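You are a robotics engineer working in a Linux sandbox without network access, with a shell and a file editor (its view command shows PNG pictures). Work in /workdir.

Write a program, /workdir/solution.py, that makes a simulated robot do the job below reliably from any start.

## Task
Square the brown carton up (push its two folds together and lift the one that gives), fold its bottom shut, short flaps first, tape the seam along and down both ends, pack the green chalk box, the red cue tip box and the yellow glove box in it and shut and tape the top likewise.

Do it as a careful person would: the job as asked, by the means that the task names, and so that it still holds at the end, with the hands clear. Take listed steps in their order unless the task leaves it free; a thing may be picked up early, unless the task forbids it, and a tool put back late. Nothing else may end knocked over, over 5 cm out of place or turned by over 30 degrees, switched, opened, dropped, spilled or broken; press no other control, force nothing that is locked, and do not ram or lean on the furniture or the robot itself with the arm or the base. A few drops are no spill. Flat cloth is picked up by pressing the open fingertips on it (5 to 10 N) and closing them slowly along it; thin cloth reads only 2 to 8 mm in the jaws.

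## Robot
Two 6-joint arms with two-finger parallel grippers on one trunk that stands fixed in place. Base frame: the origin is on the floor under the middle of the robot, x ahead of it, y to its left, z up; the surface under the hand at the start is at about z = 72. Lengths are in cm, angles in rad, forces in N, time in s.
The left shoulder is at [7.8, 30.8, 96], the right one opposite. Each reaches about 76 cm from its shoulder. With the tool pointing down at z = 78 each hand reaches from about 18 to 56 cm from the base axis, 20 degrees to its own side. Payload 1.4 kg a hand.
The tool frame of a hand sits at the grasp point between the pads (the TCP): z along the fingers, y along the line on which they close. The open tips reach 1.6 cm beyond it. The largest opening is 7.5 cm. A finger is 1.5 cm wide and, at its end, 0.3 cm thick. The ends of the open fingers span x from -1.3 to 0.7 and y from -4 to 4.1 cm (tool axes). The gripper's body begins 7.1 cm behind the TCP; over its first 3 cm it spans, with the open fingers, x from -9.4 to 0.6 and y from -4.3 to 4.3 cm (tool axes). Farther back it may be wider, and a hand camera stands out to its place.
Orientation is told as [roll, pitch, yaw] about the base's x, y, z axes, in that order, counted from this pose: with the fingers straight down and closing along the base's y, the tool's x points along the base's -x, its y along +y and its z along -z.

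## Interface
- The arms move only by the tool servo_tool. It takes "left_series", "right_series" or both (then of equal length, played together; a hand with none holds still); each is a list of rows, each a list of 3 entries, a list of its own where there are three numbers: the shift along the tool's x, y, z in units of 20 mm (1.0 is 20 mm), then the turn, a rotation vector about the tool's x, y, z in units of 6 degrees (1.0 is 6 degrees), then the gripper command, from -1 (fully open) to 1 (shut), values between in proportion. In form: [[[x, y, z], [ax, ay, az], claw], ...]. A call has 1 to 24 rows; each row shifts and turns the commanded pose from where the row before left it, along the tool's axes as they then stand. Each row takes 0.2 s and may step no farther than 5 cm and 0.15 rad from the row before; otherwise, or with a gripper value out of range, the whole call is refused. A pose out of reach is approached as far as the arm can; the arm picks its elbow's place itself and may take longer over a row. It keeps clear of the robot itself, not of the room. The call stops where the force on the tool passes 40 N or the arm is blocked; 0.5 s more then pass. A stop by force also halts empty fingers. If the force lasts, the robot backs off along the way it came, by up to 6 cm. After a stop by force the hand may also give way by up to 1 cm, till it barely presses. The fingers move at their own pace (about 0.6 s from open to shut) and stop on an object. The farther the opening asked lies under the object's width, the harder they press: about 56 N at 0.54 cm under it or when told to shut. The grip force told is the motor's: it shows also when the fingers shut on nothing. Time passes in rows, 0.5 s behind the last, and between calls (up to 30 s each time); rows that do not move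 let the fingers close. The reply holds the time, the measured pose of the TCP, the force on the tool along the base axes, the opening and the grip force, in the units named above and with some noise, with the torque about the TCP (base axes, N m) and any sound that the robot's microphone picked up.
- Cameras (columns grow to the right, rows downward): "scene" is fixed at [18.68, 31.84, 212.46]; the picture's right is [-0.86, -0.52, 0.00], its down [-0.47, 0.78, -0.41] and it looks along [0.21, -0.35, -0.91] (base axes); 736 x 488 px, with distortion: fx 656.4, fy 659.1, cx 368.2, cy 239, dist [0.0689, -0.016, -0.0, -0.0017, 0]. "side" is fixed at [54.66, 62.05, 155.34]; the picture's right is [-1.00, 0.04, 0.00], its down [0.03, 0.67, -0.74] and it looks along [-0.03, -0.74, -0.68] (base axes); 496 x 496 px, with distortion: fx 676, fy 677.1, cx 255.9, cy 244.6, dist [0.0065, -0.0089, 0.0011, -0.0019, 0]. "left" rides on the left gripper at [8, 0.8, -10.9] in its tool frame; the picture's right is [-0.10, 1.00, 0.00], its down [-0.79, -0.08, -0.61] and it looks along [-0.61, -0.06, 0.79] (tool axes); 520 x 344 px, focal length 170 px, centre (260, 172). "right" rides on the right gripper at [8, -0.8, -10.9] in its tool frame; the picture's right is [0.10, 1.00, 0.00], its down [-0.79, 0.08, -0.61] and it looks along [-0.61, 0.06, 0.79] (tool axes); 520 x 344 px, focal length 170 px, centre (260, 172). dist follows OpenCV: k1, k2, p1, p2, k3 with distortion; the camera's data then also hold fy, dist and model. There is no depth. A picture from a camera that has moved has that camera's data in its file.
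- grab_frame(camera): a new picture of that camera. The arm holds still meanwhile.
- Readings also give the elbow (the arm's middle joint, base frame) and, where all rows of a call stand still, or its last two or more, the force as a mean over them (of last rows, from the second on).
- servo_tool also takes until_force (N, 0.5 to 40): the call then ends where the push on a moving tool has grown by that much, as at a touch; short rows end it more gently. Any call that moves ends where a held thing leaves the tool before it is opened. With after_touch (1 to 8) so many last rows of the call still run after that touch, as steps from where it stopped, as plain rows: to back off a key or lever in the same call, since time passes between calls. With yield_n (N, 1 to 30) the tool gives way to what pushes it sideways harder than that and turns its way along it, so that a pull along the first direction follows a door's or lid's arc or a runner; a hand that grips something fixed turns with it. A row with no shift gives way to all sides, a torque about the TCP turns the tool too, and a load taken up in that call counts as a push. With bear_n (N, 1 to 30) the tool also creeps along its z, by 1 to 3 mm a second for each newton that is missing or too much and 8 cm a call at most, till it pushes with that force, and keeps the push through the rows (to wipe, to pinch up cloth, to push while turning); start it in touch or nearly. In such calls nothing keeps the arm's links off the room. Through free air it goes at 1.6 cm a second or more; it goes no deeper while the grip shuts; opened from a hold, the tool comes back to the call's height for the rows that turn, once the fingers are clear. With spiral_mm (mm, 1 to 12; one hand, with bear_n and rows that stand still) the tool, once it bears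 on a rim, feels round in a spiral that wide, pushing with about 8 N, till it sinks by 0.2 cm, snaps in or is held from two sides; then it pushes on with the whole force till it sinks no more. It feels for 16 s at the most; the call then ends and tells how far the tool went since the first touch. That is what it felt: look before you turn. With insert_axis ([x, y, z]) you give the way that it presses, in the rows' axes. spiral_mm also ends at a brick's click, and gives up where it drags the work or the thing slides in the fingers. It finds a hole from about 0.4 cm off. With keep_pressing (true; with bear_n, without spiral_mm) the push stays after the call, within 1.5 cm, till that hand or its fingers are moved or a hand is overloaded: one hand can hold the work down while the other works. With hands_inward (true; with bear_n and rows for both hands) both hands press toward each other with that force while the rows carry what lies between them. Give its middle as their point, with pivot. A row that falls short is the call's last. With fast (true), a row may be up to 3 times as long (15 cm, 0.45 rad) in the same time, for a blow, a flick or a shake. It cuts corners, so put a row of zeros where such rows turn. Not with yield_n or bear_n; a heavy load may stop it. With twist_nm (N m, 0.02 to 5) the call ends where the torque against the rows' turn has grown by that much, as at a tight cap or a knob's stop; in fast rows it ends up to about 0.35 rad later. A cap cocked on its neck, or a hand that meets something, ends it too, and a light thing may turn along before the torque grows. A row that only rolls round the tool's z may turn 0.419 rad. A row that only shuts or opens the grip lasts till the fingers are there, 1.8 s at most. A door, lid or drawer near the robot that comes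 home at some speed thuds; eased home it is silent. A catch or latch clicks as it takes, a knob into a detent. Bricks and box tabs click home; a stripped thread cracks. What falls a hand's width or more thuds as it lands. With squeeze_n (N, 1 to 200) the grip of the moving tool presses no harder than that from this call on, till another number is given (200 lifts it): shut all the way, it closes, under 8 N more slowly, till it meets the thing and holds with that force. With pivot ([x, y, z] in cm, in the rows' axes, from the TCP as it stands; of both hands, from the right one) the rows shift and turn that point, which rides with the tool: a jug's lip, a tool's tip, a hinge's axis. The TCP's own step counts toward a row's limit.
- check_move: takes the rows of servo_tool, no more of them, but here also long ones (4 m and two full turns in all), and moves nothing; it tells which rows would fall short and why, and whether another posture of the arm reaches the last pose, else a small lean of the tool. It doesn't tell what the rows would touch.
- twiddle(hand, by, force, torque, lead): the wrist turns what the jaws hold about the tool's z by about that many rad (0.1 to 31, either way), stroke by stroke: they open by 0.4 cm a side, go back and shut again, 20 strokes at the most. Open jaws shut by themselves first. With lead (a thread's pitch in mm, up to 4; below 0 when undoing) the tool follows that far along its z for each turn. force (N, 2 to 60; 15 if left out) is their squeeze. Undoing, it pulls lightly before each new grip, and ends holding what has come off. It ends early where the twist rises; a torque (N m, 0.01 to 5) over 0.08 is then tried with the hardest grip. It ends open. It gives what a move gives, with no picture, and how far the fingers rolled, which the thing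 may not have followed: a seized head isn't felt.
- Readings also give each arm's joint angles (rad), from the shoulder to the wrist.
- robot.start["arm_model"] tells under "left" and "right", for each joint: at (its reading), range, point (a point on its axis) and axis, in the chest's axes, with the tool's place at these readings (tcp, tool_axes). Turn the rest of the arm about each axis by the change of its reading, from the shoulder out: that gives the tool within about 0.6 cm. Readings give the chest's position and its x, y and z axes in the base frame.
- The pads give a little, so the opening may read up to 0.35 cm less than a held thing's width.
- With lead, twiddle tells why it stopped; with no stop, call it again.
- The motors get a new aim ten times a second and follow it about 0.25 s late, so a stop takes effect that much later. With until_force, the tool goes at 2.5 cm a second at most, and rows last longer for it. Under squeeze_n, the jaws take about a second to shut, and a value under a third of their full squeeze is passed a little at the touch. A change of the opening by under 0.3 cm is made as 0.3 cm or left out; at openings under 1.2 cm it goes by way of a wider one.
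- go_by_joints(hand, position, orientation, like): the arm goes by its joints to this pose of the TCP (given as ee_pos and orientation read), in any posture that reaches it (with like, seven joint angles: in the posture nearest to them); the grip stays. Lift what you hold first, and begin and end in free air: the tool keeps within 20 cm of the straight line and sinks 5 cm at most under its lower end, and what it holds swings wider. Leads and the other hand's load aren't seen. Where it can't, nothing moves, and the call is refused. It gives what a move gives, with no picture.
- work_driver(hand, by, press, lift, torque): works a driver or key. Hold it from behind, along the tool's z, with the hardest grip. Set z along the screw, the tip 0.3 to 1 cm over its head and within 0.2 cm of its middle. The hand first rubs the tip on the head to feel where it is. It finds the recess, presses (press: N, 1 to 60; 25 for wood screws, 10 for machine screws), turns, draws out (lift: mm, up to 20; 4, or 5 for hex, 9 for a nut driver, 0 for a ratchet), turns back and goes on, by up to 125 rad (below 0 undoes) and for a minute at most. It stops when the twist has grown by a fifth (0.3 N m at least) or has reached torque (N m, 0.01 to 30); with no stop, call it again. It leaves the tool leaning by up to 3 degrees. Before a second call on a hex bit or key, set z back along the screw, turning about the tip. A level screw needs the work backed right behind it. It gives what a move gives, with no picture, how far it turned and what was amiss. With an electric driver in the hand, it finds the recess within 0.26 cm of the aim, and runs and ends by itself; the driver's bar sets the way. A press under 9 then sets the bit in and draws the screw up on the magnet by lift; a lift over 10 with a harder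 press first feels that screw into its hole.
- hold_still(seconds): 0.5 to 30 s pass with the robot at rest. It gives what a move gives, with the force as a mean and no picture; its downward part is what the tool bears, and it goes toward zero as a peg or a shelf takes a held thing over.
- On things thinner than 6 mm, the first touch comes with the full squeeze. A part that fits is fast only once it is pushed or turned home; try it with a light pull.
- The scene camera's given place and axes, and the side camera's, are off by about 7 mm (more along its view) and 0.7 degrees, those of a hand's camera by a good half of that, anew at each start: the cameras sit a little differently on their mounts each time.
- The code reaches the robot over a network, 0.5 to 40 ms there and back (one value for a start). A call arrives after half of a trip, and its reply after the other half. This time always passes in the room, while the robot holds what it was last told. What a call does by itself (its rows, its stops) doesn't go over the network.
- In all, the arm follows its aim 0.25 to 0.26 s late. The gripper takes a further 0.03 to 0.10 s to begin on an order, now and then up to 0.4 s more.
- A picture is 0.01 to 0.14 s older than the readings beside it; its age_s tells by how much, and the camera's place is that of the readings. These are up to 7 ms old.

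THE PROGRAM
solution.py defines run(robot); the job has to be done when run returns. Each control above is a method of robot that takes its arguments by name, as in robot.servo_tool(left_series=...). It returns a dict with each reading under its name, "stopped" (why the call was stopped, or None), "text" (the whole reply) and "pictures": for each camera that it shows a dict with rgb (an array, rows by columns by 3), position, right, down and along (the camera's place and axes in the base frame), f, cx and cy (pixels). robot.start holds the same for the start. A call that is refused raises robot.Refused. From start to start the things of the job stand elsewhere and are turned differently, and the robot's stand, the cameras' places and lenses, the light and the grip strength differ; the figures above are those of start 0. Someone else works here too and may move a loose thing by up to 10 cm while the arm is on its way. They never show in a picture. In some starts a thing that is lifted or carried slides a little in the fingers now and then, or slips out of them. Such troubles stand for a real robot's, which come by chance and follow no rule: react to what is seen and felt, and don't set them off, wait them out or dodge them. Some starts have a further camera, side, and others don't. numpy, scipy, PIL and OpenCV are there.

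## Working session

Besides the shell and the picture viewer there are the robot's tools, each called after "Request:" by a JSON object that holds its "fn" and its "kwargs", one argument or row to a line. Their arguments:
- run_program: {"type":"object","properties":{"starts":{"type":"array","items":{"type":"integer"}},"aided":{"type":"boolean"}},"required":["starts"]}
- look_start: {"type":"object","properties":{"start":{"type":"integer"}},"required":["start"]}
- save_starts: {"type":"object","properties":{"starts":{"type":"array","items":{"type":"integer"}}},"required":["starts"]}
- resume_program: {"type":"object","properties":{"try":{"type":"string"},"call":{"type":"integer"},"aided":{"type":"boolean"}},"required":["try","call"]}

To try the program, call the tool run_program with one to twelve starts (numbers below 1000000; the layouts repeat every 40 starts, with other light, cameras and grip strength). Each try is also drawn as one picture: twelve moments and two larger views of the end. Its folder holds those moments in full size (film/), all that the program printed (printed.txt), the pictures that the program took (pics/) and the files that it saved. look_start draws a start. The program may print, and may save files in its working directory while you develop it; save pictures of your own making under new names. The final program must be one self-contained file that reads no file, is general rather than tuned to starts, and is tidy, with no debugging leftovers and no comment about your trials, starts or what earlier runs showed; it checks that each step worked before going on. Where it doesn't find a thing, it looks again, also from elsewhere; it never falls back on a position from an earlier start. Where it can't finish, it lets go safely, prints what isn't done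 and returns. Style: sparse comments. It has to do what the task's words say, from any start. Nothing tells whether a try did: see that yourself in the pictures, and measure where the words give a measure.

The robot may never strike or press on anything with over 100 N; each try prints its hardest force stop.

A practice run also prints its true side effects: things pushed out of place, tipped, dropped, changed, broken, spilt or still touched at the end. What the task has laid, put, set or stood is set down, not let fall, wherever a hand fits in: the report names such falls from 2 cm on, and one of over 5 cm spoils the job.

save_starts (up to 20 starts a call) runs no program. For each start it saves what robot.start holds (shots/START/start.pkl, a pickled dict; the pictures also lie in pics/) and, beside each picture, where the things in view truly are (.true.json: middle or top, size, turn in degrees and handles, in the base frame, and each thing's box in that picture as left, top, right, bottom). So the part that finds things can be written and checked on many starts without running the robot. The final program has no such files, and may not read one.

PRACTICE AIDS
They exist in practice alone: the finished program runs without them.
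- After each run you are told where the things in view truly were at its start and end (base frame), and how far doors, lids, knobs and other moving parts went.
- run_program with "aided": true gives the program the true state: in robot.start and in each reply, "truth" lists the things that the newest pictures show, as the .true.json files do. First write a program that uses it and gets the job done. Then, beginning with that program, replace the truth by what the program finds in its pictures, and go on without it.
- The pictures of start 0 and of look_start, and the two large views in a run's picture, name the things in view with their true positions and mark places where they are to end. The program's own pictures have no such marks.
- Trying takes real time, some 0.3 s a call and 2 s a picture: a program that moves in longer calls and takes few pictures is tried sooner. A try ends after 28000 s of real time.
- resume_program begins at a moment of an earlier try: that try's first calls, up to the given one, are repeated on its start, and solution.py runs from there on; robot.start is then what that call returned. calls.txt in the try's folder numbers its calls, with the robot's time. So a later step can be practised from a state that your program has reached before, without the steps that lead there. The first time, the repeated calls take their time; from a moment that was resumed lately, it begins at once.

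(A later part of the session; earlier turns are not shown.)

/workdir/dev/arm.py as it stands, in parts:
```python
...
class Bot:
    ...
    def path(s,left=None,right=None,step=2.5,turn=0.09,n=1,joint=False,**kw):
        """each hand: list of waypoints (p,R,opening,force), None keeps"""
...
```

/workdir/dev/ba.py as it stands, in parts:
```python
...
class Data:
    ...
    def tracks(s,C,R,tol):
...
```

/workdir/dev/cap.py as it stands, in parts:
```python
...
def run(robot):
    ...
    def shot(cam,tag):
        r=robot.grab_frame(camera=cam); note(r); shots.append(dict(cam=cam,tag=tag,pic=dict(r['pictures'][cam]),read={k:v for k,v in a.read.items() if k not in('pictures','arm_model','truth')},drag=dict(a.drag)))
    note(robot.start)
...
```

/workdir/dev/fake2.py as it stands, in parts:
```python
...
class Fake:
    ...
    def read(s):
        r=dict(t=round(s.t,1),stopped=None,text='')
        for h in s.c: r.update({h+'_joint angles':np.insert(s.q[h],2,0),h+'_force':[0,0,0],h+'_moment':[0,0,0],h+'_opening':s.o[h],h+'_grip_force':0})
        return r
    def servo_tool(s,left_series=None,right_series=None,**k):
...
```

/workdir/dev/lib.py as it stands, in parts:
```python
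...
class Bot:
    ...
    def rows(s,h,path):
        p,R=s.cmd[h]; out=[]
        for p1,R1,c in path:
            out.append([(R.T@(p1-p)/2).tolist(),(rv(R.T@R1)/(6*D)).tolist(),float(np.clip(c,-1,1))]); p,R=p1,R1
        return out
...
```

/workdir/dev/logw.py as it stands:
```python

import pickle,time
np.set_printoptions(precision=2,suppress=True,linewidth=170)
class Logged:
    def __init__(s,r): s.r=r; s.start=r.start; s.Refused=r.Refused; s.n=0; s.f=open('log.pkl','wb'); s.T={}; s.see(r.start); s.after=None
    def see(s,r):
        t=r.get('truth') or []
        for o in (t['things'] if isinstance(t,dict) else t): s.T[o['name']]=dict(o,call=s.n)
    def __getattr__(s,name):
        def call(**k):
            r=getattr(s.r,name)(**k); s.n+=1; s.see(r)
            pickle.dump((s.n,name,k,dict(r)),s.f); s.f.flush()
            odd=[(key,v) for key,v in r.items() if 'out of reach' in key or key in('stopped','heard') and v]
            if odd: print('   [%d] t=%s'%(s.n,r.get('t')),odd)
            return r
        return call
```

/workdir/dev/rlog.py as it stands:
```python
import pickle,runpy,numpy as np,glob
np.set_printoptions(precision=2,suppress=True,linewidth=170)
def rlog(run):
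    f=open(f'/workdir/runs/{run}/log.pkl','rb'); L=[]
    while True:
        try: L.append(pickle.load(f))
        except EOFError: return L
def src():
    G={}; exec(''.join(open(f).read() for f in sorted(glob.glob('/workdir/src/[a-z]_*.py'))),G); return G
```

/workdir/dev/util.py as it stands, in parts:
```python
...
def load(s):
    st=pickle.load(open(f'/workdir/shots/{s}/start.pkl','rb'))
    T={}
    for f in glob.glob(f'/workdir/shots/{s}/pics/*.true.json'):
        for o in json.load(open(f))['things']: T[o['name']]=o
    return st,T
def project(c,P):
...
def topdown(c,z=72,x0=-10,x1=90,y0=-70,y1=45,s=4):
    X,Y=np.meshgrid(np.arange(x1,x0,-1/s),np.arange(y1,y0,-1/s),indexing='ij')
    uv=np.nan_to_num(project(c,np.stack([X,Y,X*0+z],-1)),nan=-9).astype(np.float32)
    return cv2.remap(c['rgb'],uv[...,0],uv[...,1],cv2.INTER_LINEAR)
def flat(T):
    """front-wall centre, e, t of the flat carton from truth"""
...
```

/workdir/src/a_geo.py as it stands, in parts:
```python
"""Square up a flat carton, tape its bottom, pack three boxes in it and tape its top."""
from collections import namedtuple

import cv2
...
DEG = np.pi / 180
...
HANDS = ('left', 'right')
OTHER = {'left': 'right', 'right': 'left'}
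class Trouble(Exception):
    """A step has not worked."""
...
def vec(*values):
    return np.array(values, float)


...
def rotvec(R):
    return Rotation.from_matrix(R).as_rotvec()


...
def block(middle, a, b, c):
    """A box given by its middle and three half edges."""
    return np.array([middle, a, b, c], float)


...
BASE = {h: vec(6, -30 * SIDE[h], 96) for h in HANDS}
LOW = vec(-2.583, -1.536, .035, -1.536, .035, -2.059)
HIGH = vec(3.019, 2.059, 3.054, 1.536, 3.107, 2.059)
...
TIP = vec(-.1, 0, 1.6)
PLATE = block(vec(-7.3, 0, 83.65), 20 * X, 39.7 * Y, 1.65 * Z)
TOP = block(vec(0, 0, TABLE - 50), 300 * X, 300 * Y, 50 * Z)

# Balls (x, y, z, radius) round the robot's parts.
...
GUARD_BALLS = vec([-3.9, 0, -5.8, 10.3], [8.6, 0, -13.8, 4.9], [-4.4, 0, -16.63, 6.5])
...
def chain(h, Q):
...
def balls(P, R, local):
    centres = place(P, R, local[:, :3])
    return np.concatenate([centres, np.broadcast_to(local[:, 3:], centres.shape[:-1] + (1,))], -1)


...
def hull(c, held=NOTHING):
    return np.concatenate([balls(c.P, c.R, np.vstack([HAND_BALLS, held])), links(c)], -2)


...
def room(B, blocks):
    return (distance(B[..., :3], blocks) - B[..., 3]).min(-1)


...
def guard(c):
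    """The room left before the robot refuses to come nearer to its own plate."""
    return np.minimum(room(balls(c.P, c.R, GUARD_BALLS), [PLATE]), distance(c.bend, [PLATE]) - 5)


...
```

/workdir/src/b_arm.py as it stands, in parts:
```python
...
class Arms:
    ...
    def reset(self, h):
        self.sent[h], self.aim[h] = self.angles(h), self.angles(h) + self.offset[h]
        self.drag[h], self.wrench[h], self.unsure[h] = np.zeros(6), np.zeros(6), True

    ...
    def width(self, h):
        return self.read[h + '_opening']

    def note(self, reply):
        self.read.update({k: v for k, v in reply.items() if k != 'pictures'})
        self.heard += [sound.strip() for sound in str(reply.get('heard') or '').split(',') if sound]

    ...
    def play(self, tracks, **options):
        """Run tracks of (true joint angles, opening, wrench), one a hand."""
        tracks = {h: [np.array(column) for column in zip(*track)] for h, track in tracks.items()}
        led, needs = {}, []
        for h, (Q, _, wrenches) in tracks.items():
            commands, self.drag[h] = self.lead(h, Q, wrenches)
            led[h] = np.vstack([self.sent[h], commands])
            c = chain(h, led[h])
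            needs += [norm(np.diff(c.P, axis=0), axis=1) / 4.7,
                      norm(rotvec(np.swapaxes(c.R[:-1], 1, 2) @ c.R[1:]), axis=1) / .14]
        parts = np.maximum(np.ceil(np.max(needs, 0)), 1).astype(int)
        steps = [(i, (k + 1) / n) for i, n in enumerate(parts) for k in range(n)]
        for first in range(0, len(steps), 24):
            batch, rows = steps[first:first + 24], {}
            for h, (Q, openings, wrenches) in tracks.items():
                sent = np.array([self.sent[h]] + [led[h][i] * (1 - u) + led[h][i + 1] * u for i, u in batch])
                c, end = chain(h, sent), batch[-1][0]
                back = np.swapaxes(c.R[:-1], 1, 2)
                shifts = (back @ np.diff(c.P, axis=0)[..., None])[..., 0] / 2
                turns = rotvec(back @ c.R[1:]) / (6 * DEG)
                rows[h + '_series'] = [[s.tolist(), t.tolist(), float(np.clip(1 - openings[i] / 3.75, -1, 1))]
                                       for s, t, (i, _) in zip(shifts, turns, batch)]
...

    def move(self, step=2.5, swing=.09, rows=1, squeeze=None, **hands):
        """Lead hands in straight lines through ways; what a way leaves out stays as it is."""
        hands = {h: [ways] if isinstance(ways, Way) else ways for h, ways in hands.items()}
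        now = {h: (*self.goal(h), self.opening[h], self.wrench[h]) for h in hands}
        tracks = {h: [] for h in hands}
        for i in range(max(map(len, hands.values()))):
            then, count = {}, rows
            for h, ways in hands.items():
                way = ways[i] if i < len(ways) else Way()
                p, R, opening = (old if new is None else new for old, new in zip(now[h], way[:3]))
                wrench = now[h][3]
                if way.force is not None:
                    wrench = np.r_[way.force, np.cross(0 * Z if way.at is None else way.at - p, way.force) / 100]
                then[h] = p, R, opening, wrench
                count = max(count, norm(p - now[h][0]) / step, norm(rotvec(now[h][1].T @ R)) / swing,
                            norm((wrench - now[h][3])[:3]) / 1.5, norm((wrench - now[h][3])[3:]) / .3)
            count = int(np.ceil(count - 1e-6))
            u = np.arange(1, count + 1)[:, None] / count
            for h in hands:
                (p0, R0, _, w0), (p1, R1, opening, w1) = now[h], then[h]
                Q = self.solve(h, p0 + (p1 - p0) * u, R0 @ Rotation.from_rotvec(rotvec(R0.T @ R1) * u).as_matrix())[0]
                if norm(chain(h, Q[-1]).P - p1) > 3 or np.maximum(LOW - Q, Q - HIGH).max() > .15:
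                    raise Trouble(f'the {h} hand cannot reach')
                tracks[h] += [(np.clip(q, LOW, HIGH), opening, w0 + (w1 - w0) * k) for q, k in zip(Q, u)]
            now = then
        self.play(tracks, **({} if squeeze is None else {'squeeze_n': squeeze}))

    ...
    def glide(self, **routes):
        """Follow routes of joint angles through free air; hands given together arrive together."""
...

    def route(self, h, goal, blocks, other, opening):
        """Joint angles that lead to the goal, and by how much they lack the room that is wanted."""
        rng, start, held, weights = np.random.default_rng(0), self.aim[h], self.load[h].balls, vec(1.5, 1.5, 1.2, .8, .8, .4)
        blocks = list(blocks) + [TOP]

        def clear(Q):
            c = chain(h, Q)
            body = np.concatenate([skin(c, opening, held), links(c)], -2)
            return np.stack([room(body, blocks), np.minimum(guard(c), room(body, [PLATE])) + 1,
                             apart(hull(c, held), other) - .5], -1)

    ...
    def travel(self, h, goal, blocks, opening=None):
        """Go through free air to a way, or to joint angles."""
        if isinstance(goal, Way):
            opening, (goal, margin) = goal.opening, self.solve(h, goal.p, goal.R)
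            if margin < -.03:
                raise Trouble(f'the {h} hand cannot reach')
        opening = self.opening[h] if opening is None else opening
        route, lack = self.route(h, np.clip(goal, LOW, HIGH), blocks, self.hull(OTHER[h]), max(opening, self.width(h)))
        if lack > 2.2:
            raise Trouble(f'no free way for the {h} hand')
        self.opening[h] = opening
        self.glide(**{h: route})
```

```bash
cd /workdir; python3 - <<'EOF'
import sys; sys.path.insert(0,'dev')
from rlog import *
G=src(); globals().update(G)
o=pickle.load(open('runs/008_start2/chk.pkl','rb'))
Q=np.array([q for q,t in o]); bad=np.array(['no clear' in t or 'another' in t for q,t in o])
c=chain('right',Q); g=guard(c); print(len(Q),bad.sum(),'miss',((g>0)&bad).sum(),'false',((g<0)&~bad).sum())
B=balls(c.P,c.R,GUARD_BALLS)
def seg(B,a,b):
    d=b-a; u=np.clip(((B[...,:3]-a[...,None,:])*d[...,None,:]).sum(-1)/(d*d).sum(-1)[...,None],0,1)
    return norm(B[...,:3]-a[...,None,:]-u[...,None]*d[...,None,:],axis=-1)-B[...,3]
t=seg(B,BASE['right']-11*Z+0*c.P,BASE['right']+0*c.P); u=seg(B,c.shoulder,c.elbow)
for i in np.nonzero((g>0)&bad)[0]: print('%.1f'%g[i],t[i],u[i],Q[i],c.P[i],o[i][1][-150:-60])
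ok=~bad
print(np.sort(t[ok],0)[:5],np.sort(u[ok],0)[:5])
EOF
```

```text
1500 837 miss 51 false 19
0.2 [12.28 23.86 22.71] [16.08 21.48 18.98] [-1.06  0.9   1.99  1.06  1.53  1.37] [ 18.57 -42.17  74.4 ] .4 cm and 0.314 rad; no clear posture reaches the last pose from here; it does with the to
7.1 [ 1.48 12.25  7.81] [-0.1  11.68  7.4 ] [-0.43 -1.37  2.58  1.15  1.39 -1.57] [ 18.38 -37.11  97.94] .7 cm and 0.087 rad; no clear posture reaches the last pose from here; it does with the to
0.0 [ 8.47 16.52 20.21] [13.3   9.73 17.9 ] [ 0.55  1.05  2.    1.19  1.82 -0.5 ] [ 18.47 -29.6   78.32]  would fall short: row 3 (row 3: the arm would meet the robot's body; short by 2.0 cm and 
0.2 [12.88 13.66 21.82] [15.83 12.18 18.45] [ 0.61  0.69  2.13  0.87  1.31 -0.67] [ 18.74 -19.16  76.24]  would fall short: row 3 (row 3: the arm would meet the robot's body; short by 1.1 cm and 
0.3 [ 4.68 12.94 12.49] [ 2.97 11.84  9.68] [-2.28 -0.03  2.44  1.31  0.87 -1.91] [  4.72 -43.11  88.34]  0.3 cm and 0.035 rad; no clear posture reaches the last pose from here; it does with the 
2.3 [ 3.01  4.21 11.44] [ 1.07 -1.44  9.46] [ 0.64 -0.57  2.48  1.19  1.34  0.01] [ 11.06 -21.34  91.95]  cm and 0.157 rad; no clear posture reaches the last pose from here; it does with the tool
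6.9 [ 5.36  5.06 12.64] [ 3.57  1.94 11.03] [ 1.74 -0.85  2.44  1.11  1.44  0.31] [  0.22 -17.57  95.82]  would fall short: row 3 (row 3: the arm would meet the robot's body; short by 5.8 cm and 
0.0 [10.88  9.66 15.69] [17.01  9.25 17.64] [-1.63  0.93  2.34  0.47  0.88  0.47] [ 17.46 -42.65  73.35]  0.4 cm and 0.087 rad; no clear posture reaches the last pose from here; it does with the 
0.1 [13.41 27.59 20.9 ] [11.4  23.53 16.39] [ 1.96  0.07  2.12  1.17  1.85 -1.75] [ 5.26 -5.28 91.16] 6.4 cm and 0.489 rad; no clear posture reaches the last pose from here; it does with the t
2.1 [14.62 19.26 26.02] [15.72 14.96 19.05] [ 0.52  1.03  1.76  1.33  1.17 -0.92] [ 19.24 -18.66  77.44] .8 cm and 0.052 rad; no clear posture reaches the last pose from here; it does with the to
7.2 [ 1.68  9.63 12.84] [ 0.16  7.56 10.31] [ 0.55 -0.74  2.36  1.48  1.9   1.05] [ 13.67 -27.43  95.87]  would fall short: row 3 (row 3: the arm would meet the robot's body; short by 1.1 cm and 
2.0 [-2.82  3.05  5.1 ] [-4.75 -4.5   4.6 ] [-1.03 -1.32  2.67  1.29  1.54  0.02] [  9.94 -35.42  90.64] uld fall short: row 2, 3 (row 2: the arm would meet the robot's body; short by 2.2 cm and 
1.9 [ 1.9   9.18 10.16] [ 0.35 -0.48  7.54] [ 0.07 -0.17  2.51  1.42  2.29 -0.05] [ 11.01 -40.77  95.74] .5 cm and 0.105 rad; no clear posture reaches the last pose from here; it does with the to
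1.5 [ 8.71 17.77 21.33] [12.15 12.29 17.45] [ 0.11  0.91  2.01  1.24  1.58 -0.78] [ 18.35 -31.95  79.66]  would fall short: row 3 (row 3: the arm would meet the robot's body; short by 1.5 cm and 
0.9 [12.3  11.25 18.  ] [15.69 17.88 17.58] [-1.64  0.94  2.17  0.91  0.53 -1.37] [ 17.07 -45.28  75.41] 1.3 cm and 0.227 rad; no clear posture reaches the last pose from here; it does with the t
0.1 [10.03  1.53  8.94] [8.31 2.38 6.99] [ 2.47 -0.5   2.93 -0.05  2.72 -0.12] [ 2.87 -7.81 91.65] 4.3 cm and 0.209 rad; no clear posture reaches the last pose from here; it does with the t
5.4 [ 3.63  6.74 10.02] [1.98 2.95 8.69] [ 1.98 -0.9   2.53  1.13  2.07 -0.43] [ 10.63 -16.91  95.7 ] .4 cm and 0.035 rad; no clear posture reaches the last pose from here; it does with the to
1.9 [11.45 22.62 22.51] [14.2  13.33 18.28] [0.25 1.04 1.9  1.28 1.12 0.78] [ 18.52 -16.58  79.49] .6 cm and 0.105 rad; no clear posture reaches the last pose from here; it does with the to
1.0 [ 9.38 16.48 22.14] [12.88  9.63 17.98] [ 0.29  1.05  1.91  1.32  1.42 -0.55] [ 17.26 -26.5   79.35]  would fall short: row 3 (row 3: the arm would meet the robot's body; short by 2.4 cm and 
0.8 [14.19 10.91 20.64] [17.95 10.73 18.63] [ 0.77  0.65  2.26  0.56  1.57 -0.41] [ 20.2  -18.71  73.05] .1 cm and 0.052 rad; no clear posture reaches the last pose from here; it does with the to
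1.7 [-1.73 10.46 10.24] [-3.66  4.98  7.8 ] [ 2.52 -0.46  2.49  1.46  1.47  0.65] [  0.58 -31.52  93.17]  would fall short: row 3 (row 3: the arm would meet the robot's body; short by 9.3 cm and 
0.2 [11.37  8.53 17.08] [12.16  7.09 14.63] [-1.86  0.22  2.43  0.64  1.76  0.54] [  0.18 -46.43  79.65] d would fall short: row 3 (row 3: the arm would meet the robot's body; short by 1.1 cm and
0.6 [ 7.76 17.14 16.97] [11.03 20.03 14.96] [-0.39  0.63  2.31  0.93  1.06 -1.74] [ 19.64 -30.91  76.08] .3 cm and 0.017 rad; no clear posture reaches the last pose from here; it does with the to
1.1 [ 8.52 17.07 19.6 ] [13.71 22.3  17.9 ] [-0.55  1.37  1.86  1.39  1.03 -1.73] [ 15.33 -30.04  73.41] 7 cm and 0.122 rad; no clear posture reaches the last pose from here; it does with the too
0.4 [12.49  9.97 16.46] [15.65  9.71 15.09] [-1.02  0.41  2.53  0.26  1.32  0.63] [ 21.35 -42.31  74.82] .9 cm and 0.192 rad; no clear posture reaches the last pose from here; it does with the to
0.6 [15.25 12.16 18.47] [15.45 14.34 16.15] [-1.13  0.33  2.42  0.44  2.42  0.9 ] [  5.94 -53.88  79.85] 5.9 cm and 0.349 rad; no clear posture reaches the last pose from here; it does with the t
0.4 [18.89 17.73 22.64] [19.84 15.39 19.37] [ 1.06  0.44  2.26  0.44  1.91 -0.83] [ 26.2  -11.23  78.33] 0.5 cm and 0.035 rad; no clear posture reaches the last pose from here; it does with the t
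3.2 [2.12 1.73 9.33] [ 0.22 -1.13  7.88] [ 0.69 -0.8   2.57  1.14  1.86  0.33] [ 15.58 -26.4   91.42]  cm and 0.157 rad; no clear posture reaches the last pose from here; it does with the tool
4.4 [3.16 7.98 9.78] [1.44 6.8  8.28] [ 0.33 -0.81  2.54  1.17  1.03 -1.28] [ 16.15 -21.33  92.74]  cm and 0.087 rad; no clear posture reaches the last pose from here; it does with the tool
0.5 [ 0.65 16.86  8.98] [-0.97 13.82  6.73] [-1.2  -0.33  2.56  1.36  1.04  1.35] [ 19.92 -32.18  93.48] 0.9 cm and 0.297 rad; no clear posture reaches the last pose from here; it does with the t
0.5 [12.31 18.96 24.45] [14.35 14.58 18.53] [-0.67  1.06  1.81  1.36  1.89  0.94] [ 16.41 -40.62  77.92]  would fall short: row 3 (row 3: the arm would meet the robot's body; short by 4.1 cm and 
0.3 [12.17 15.58 15.61] [15.62 23.51 16.83] [-0.33  0.96  2.27  0.77  2.83  1.84] [ 16.07 -48.9   74.59] .4 cm and 0.314 rad; no clear posture reaches the last pose from here; it does with the to
0.3 [ 7.69  6.34 15.41] [13.08  5.71 15.09] [ 0.04  0.65  2.42  0.59  1.78 -0.32] [ 16.47 -34.49  74.78] .4 cm and 0.017 rad; no clear posture reaches the last pose from here; it does with the to
0.7 [ 9.56 16.26 11.4 ] [11.97 15.01  9.7 ] [-0.6   0.1   2.78  0.1   1.35  1.46] [ 26.88 -34.58  77.73] 0.3 cm and 0.052 rad; no clear posture reaches the last pose from here; it does with the t
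0.4 [10.57 28.25 22.7 ] [14.04 26.31 18.24] [-1.68  1.09  1.87  1.33  1.41  1.87] [ 11.06 -45.92  74.64]  would fall short: row 3 (row 3: the arm would meet the robot's body; short by 8.5 cm and 
0.5 [16.82 10.26 16.7 ] [20.92 11.73 20.  ] [-2.1   1.12  2.52 -0.76  0.32  1.17] [ 10.52 -55.94  74.03] y 0.9 cm and 0.07 rad; no clear posture reaches the last pose from here; it does with the 
1.9 [ 2.13 10.13 13.7 ] [ 0.14  4.9  10.53] [-0.01 -0.14  2.37  1.41  1.45 -0.64] [ 12.76 -30.7   92.28]  would fall short: row 3 (row 3: the arm would meet the robot's body; short by 1.7 cm and 
0.4 [11.74 12.09 21.5 ] [14.15  8.42 17.78] [-1.19  0.63  2.14  0.94  1.56 -0.38] [ 10.37 -45.06  78.68]  would fall short: row 3 (row 3: the arm would meet the robot's body; short by 4.7 cm and 
0.9 [ 8.02 12.21 18.93] [15.17 12.85 18.84] [ 0.87  1.57  1.81  1.31  1.16 -0.78] [  5.97 -24.14  73.51] would fall short: row 3 (row 3: the arm would meet the robot's body; short by 10.2 cm and 
0.2 [12.06 18.11 14.57] [14.46 16.28 13.17] [0.43 0.3  2.63 0.16 1.11 1.43] [ 20.36 -10.81  78.18] 1.0 cm and 0.035 rad; no clear posture reaches the last pose from here; it does with the t
2.3 [ 3.4   9.75 10.94] [1.49 8.51 8.95] [-0.62 -0.48  2.51  1.17  1.19 -1.27] [ 16.87 -34.87  89.6 ] .7 cm and 0.035 rad; no clear posture reaches the last pose from here; it does with the to
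0.3 [ 7.95  9.7  13.55] [16.35  9.1  18.01] [0.13 1.29 2.23 0.72 0.84 0.44] [  9.94 -16.95  73.33] 3.2 cm and 0.157 rad; no clear posture reaches the last pose from here; it does with the t
0.5 [ 3.2  12.7  13.61] [ 1.25  7.53 10.64] [-1.48 -0.15  2.38  1.34  1.35  0.73] [ 13.19 -37.84  92.23] 0.4 cm and 0.052 rad; no clear posture reaches the last pose from here; it does with the t
5.2 [ 8.62  2.42 13.73] [ 6.63  0.04 11.72] [ 0.27 -0.43  2.48  0.88  1.4  -0.  ] [ 20.89 -23.01  89.86]  2.3 cm and 0.052 rad; no clear posture reaches the last pose from here; it does with the 
0.3 [22.13 16.56 27.94] [22.84 16.33 22.27] [ 0.81  0.91  1.86  0.78  0.86 -0.42] [16.65 -5.14 73.71] .9 cm and 0.052 rad; no clear posture reaches the last pose from here; it does with the to
4.1 [0.18 4.4  9.58] [-1.53  0.77  8.01] [ 1.32 -0.87  2.51  1.33  1.9   0.49] [ 10.95 -24.15  93.11] 5.5 cm and 0.244 rad; no clear posture reaches the last pose from here; it does with the t
6.0 [ 6.34  4.15 12.29] [ 4.4   1.53 10.54] [-0.41 -0.64  2.5   0.99  1.33  0.3 ] [ 21.05 -30.94  92.55] .5 cm and 0.07 rad; no clear posture reaches the last pose from here; it does with the too
1.3 [ 8.63 10.64 19.13] [13.28  8.47 17.41] [-0.18  0.93  2.11  1.06  1.13 -0.53] [ 17.02 -26.85  77.72] y 0.6 cm and 0.035 rad; no clear posture reaches the last pose from here; it does with the
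0.1 [15.33 27.27 25.65] [15.43 26.11 18.74] [0.86 0.74 1.89 1.24 1.93 1.87] [ 21.58 -14.71  77.98] 7 cm and 0.122 rad; no clear posture reaches the last pose from here; it does with the too
0.8 [ 7.82 21.45 13.18] [11.26 18.64 12.38] [-0.37  0.47  2.56  0.53  0.92  1.7 ] [ 25.76 -23.2   79.24] 0.6 cm and 0.105 rad; no clear posture reaches the last pose from here; it does with the t
0.4 [ 9.03 14.21 19.28] [14.94 11.89 18.27] [-0.39  0.98  2.1   0.96  1.62 -0.66] [ 14.39 -37.18  74.5 ] .7 cm and 0.035 rad; no clear posture reaches the last pose from here; it does with the to
[[1.54 2.87 3.26]
 [2.74 3.09 4.3 ]
 [2.94 4.19 4.75]
 [3.53 4.76 6.3 ]
 [3.54 4.76 7.7 ]] [[0.17 0.63 1.63]
 [1.02 1.31 2.76]
 [1.34 1.43 3.47]
 [1.55 1.95 4.64]
 [1.78 2.38 5.79]]
```

```bash
cd /workdir; python3 - <<'EOF'
import re
p='src/a_geo.py'; s=open(p).read()
s=s.replace("""PLATE = block(vec(-7.3, 0, 83.65), 20 * X, 39.7 * Y, 1.65 * Z)
""","""PLATE = block(vec(-7.3, 0, 83.65), 20 * X, 39.7 * Y, 1.65 * Z)
TRUNK = [PLATE] + [block(BASE[h] - 5 * Z, 4.4 * X, 4.4 * Y, 6 * Z) for h in HANDS]
""")
s=s.replace("come nearer to its own plate","come nearer to its own trunk").replace("room(balls(c.P, c.R, GUARD_BALLS), [PLATE])","room(balls(c.P, c.R, GUARD_BALLS), TRUNK)")
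s=s.replace("from collections import namedtuple\n","import re\nfrom collections import namedtuple\n")
open(p,'w').write(s)
p='src/b_arm.py'; s=open(p).read()
old=s[s.index("            batch, rows = steps[first:first + 24], {}"):s.index("    def move(self")]
new='''            batch, rows, sent = steps[first:first + 24], {}, {}
            for h, (_, openings, _) in tracks.items():
                sent[h] = np.array([self.sent[h]] + [led[h][i] * (1 - u) + led[h][i + 1] * u for i, u in batch])
                c = chain(h, sent[h])
                back = np.swapaxes(c.R[:-1], 1, 2)
                shifts = (back @ np.diff(c.P, axis=0)[..., None])[..., 0] / 2
                turns = rotvec(back @ c.R[1:]) / (6 * DEG)
                rows[h + '_series'] = [[s.tolist(), t.tolist(), float(np.clip(1 - openings[i] / 3.75, -1, 1))]
                                       for s, t, (i, _) in zip(shifts, turns, batch)]
            try:
                reply = self.robot.servo_tool(**rows, **options)
            except self.robot.Refused as refusal:
                raise Trouble(str(refusal))
            self.note(reply)
            why = reply['stopped'] or next((f'{key}: {reply[key]}' for key in reply if 'out of reach' in key), '')
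            row = re.search(r'row (\\d+)', why)
            done = min(int(row[1]), len(batch)) if row else len(batch)
            end = batch[done - 1][0]
            for h, (Q, openings, wrenches) in tracks.items():
                self.sent[h], self.aim[h] = sent[h][done], Q[end]
                self.opening[h], self.wrench[h] = openings[end], wrenches[end]
                if reply['stopped']:
                    self.reset(h)
                elif why.startswith(h):
                    self.sent[h], self.unsure[h] = sent[h][done - 1:done + 1].mean(0), True
            if 'left the tool' in why and not any(self.load[h].weight for h in tracks):
                return self.play({h: list(zip(*track))[end:] for h, track in tracks.items()}, **options)
            if why:
                raise Trouble(why)

'''
s=s.replace(old,new).replace("axis=1) / 4.7","axis=1) / 4.5").replace("axis=1) / .14]","axis=1) / .135]")
s=s.replace('''    def route(self, h, goal, blocks, other, opening):''','''    def route(self, h, goal, blocks, other, opening, seed):''').replace("np.random.default_rng(0), self.aim[h]","np.random.default_rng(seed), self.aim[h]")
old=s[s.index("        route, lack = self.route("):]
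new='''        why = 'no free way'
        for seed in range(3):
            route, lack = self.route(h, np.clip(goal, LOW, HIGH), blocks, self.hull(OTHER[h]),
                                     max(opening, self.width(h)), seed)
            if lack < 1.6 + .4 * seed:
                self.opening[h] = opening
                try:
                    return self.glide(**{h: route})
                except Trouble as trouble:
                    why = str(trouble)
                    if 'out of reach' not in why:
                        raise
        raise Trouble(f'{h} hand: {why}')

'''
s=s.replace(old,new)
open(p,'w').write(s)
EOF
python3 - <<'EOF'
import sys; sys.path.insert(0,'/workdir/dev')
from rlog import *
import cv2
D=pickle.load(open('/workdir/runs/070_start3/cap.pkl','rb'))
S=[s for s in D['shots'] if s['tag']=='tour']
ims=[cv2.resize(s['pic']['rgb'],(312,206),interpolation=cv2.INTER_AREA) for s in S]+[np.zeros((206,312,3),np.uint8)]*2
cv2.imwrite('/workdir/v/a.jpg',np.vstack([np.hstack(ims[i:i+5]) for i in range(0,25,5)])[...,::-1])
print({k:(v if k!='rgb' else v.shape) for k,v in S[0]['pic'].items()}); print({k:(v if k!='rgb' else v.shape) for k,v in S[-1]['pic'].items()})
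EOF
```

```text
{'position': array([ 39.04,  28.13, 106.85]), 'right': array([ 0.56, -0.38,  0.74]), 'down': array([-0.79,  0.02,  0.61]), 'along': array([-0.24, -0.93, -0.29]), 'f': 170.5, 'cx': 260.0, 'cy': 172.0, 'age_s': 0.098, 'rgb': (344, 520, 3)}
{'position': array([ 29.26,  31.79, 172.3 ]), 'right': array([-0.95, -0.3 ,  0.  ]), 'down': array([-0.27,  0.86, -0.42]), 'along': array([ 0.13, -0.4 , -0.91]), 'f': 656.4, 'cx': 368.2, 'cy': 239.0, 'fy': 659.1, 'dist': array([ 0.07, -0.02, -0.  , -0.  ,  0.  ]), 'model': 'radial', 'age_s': 0.099, 'rgb': (488, 736, 3)}
```

View /workdir/v/a.jpg

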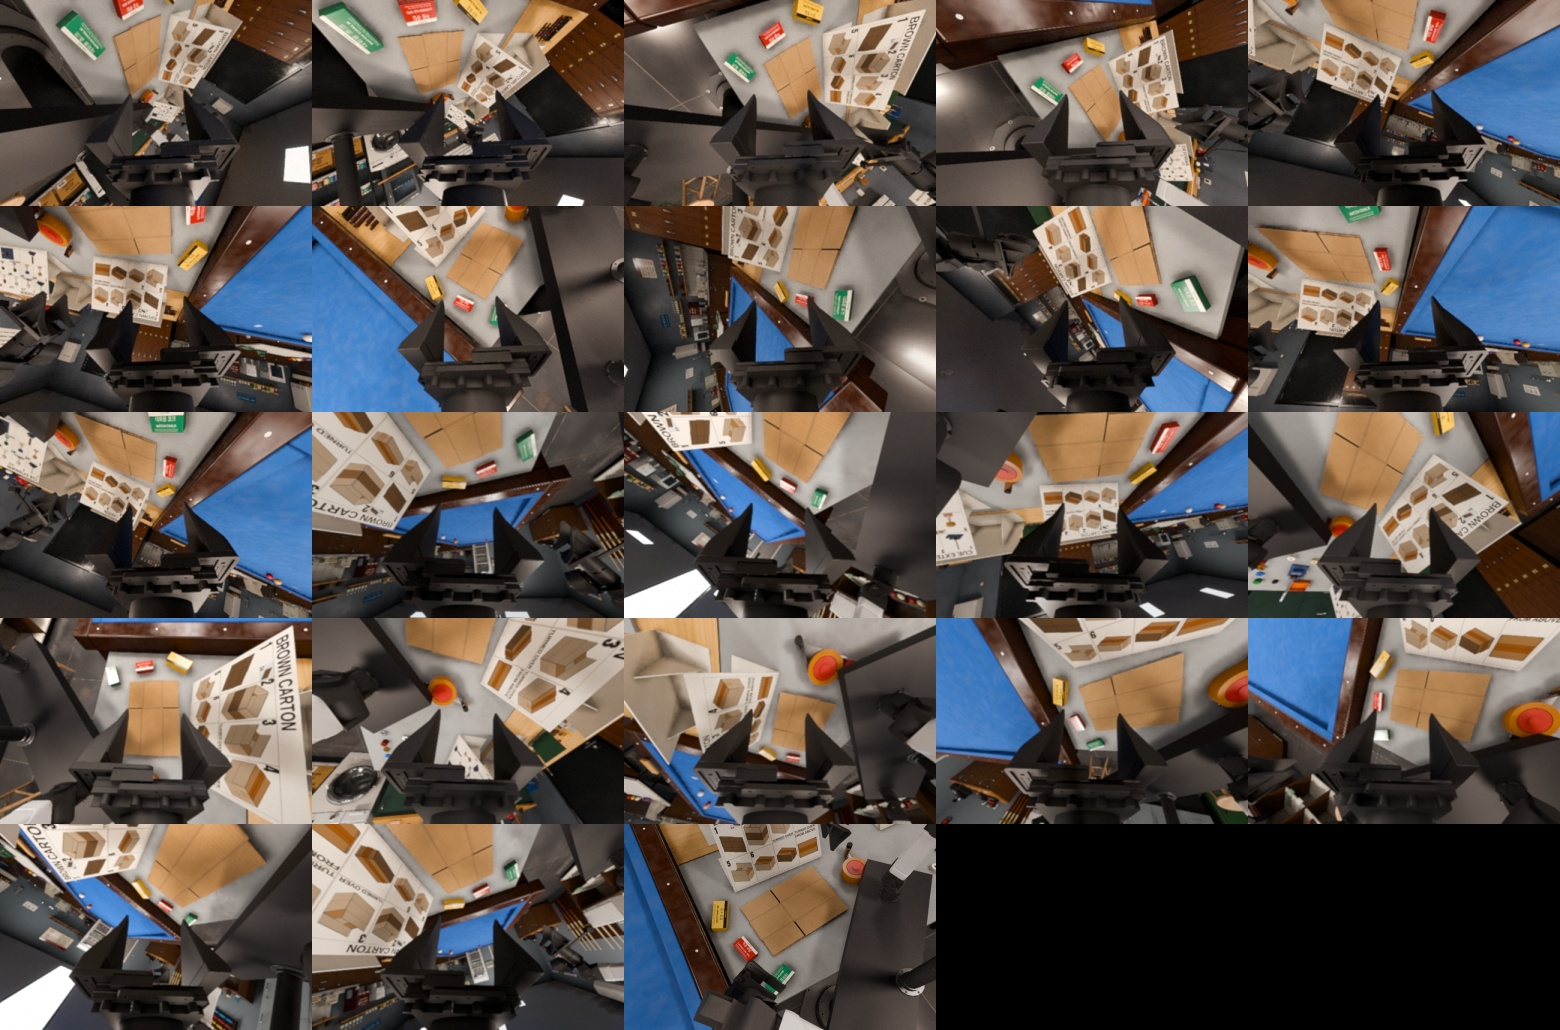

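```bash
cd /workdir; cat > dev/chroma.py <<'EOF'
import sys; sys.path.insert(0,'/workdir/dev')
from util import *
Z=np.array([0,0,1.]); rng=np.random.default_rng(0)
im=np.full((700,1400,3),255,np.uint8)
def samp(c,P):
    uv=project(c,P); h,w=c['rgb'].shape[:2]; ok=(uv[:,0]>0)&(uv[:,0]<w-1)&(uv[:,1]>0)&(uv[:,1]<h-1)
    uv=uv[ok].round().astype(int); return cv2.GaussianBlur(c['rgb'],(0,0),.8)[uv[:,1],uv[:,0]].astype(float)
for s in range(40):
    st,T=load(s); c,e,t=flat(T); mid=c+7.5*e
    for cam in ('scene','side'):
        p=st['pictures'][cam]; u=rng.uniform(-1,1,(300,2))
        tab=samp(p,mid+u[:,:1]*24*e+np.sign(u[:,1:])*(14+abs(u[:,1:])*2)*t); L=np.log(tab+4); ch=np.c_[L[:,0]-L[:,1],L[:,1]-L[:,2]]; g=(abs(ch).max(1)<.25)&(tab.mean(1)>70)
        if g.sum()<10: continue
        w=np.median(tab[g],0); S={'tab':tab[g][:40],'car':samp(p,mid+.9*Z+u[:,:1]*17*e+u[:,1:]*11*t)[:60]}
        for n,o in T.items():
            if n.endswith(' box'):
                y=np.radians(o['yaw']); a=np.array([np.cos(y),np.sin(y),0]); S[n[0]]=samp(p,np.array(o['centre'])+o['size'][2]/2*Z+u[:40,:1]*o['size'][0]*.42*a+u[:40,1:]*o['size'][1]*.35*np.cross(Z,a))
        if cam=='scene': print(s,w,np.median(S['car'],0),end=' | ')
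        for k,v in S.items():
            L=np.log((v+4)/(w+4)); col={'tab':(0,0,0),'car':(20,90,160),'g':(0,160,0),'r':(0,0,255),'y':(0,200,230)}[k]
            for l in L:
                cv2.circle(im,(int(250+200*(l[0]-l[1])),int(560-250*(l[1]-l[2]))),1,col,-1)
                cv2.circle(im,(int(1150+200*l[1]),int(560-250*(l[0]-l[2]))),1,col,-1)
for k in np.arange(-1,2.1,.5): cv2.putText(im,str(k),(int(250+200*k),690),0,.4,0); cv2.putText(im,str(k),(0,int(560-250*k)),0,.4,0); cv2.putText(im,str(k-1),(int(1150+200*(k-1)),690),0,.4,0)
cv2.imwrite('v/a.jpg',im)
EOF
python3 dev/chroma.py
```

```text
0 [133. 126. 115.] [147. 108.  64.] | 1 [145. 133. 128.] [151.  104.5  64.5] | 2 [158. 148. 132.] [178. 129.  77.] | 3 [126. 117. 109.] [160. 118.  77.] | 4 [150. 149. 143.] [163.  126.   83.5] | 5 [132.  121.5 112.5] [129.   90.   50.5] | 6 [129. 126. 125.] [149.  110.5  71.5] | 7 [137. 128. 127.] [148.5 106.   69. ] | 8 [156. 151. 140.] [179.5 139.   93. ] | 9 [133. 127. 118.] [148.  106.5  62.5] | 10 [140. 131. 119.] [155. 110.  64.] | 11 [158. 146. 136.] [180.  130.   84.5] | 12 [155. 143. 127.] [163.  122.5  75. ] | 13 [127. 122. 114.] [148. 110.  66.] | 14 [105.  98.  91.] [132.5  94.   54. ] | 15 [175. 159. 150.] [186.5 129.   81. ] | 16 [136. 136. 135.] [146.5 111.   72. ] | 17 [156.  152.5 151. ] [186. 146. 107.] | 18 [157. 150. 143.] [168.  127.   88.5] | 19 [152.5 145.  138.5] [177.5 136.   94. ] | 20 [147. 136. 126.] [160.5 112.   64. ] | 21 [151. 145. 140.] [164.  123.   81.5] | 22 [158. 146. 135.] [169.5 119.5  73. ] | 23 [140. 143. 137.] [160.5 127.   78. ] | 24 [134. 124. 117.] [153. 108.  65.] | 25 [155. 145. 133.] [166.5 121.   70. ] | 26 [161. 155. 149.] [159.5 115.   69. ] | 27 [166.5 159.  150. ] [178.5 132.5  87. ] | 28 [147. 143. 135.] [136.5  97.   52.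 ] | 29 [157. 151. 144.] [180.5 137.   92. ] | 30 [133. 128. 119.] [163.5 121.5  76. ] | 31 [188. 181. 178.] [202.  151.  101.5] | 32 [138. 133. 127.] [162. 119.  74.] | 33 [145. 135. 127.] [157. 110.  64.] | 34 [160.  149.  134.5] [173.  126.   75.5] | 35 [138. 130. 121.] [140.5  98.5  56.5] | 36 [145. 135. 127.] [145.5 100.   58.5] | 37 [157. 146. 138.] [180. 133.  90.] | 38 [151. 149. 142.] [128.   95.5  58. ] | 39 [123. 117. 109.] [140.  101.   60.5] | 
```

View /workdir/v/a.jpg

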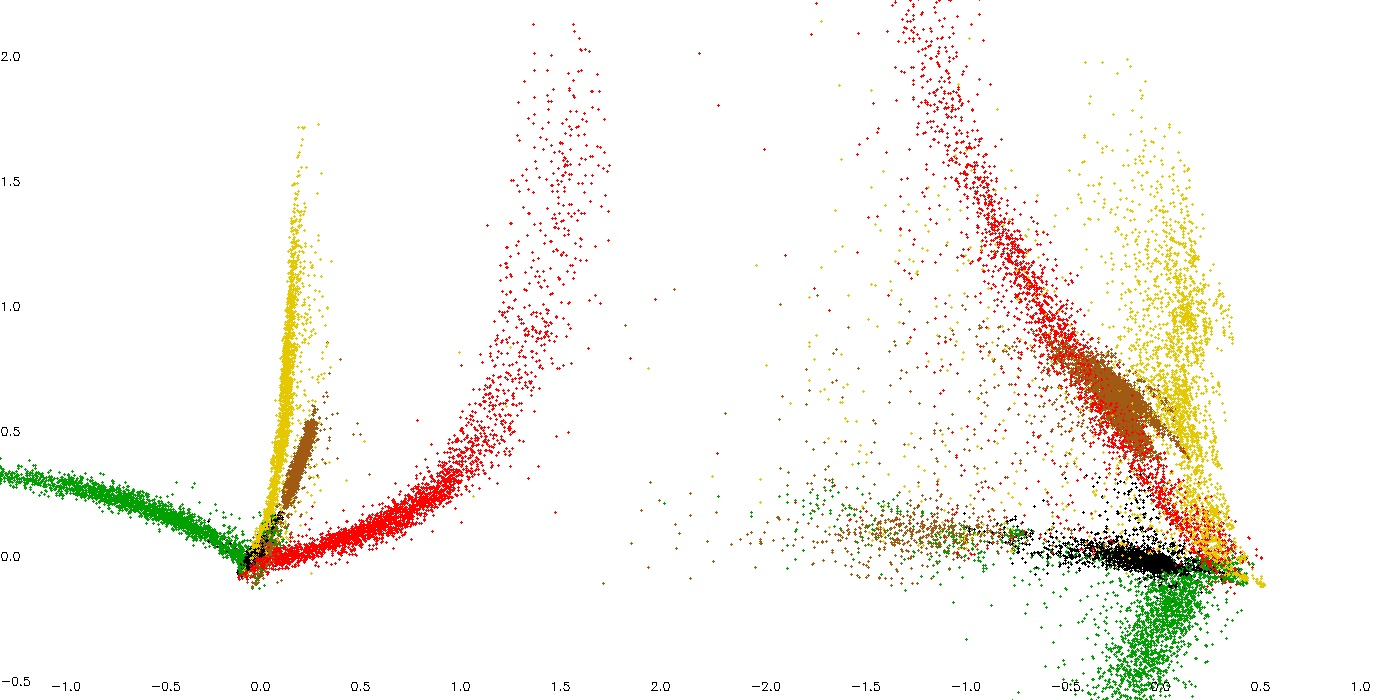

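```bash
cd /workdir; python3 - <<'EOF'
import sys; sys.path.insert(0,'/workdir/dev')
from rlog import *; from util import *
rows=[]
for s in (0,3,22,31):
    D=pickle.load(open(f'/workdir/runs/070_start{s}/cap.pkl','rb')); S=[x for x in D['shots'] if x['tag']=='tour']; g=np.array(D['truth']['red tape gun']['centre']); r=[]
    for i in (22,15,16,17,18):
        c=S[i]['pic']; r.append(topdown(c,75.5,g[0]-17,g[0]+17,g[1]-19,g[1]+19,s=8))
    rows.append(np.hstack(r)); print(g,D['truth']['red tape gun']['yaw'])
cv2.imwrite('v/a.jpg',np.vstack(rows)[...,::-1])
EOF
```

```text
[ 17.5 -49.2  74.9] -21.0
[ 15.5 -43.2  74.9] -37.0
[ 19.8 -34.4  74.9] -23.0
[ 13.4 -37.9  74.9] -60.0
```

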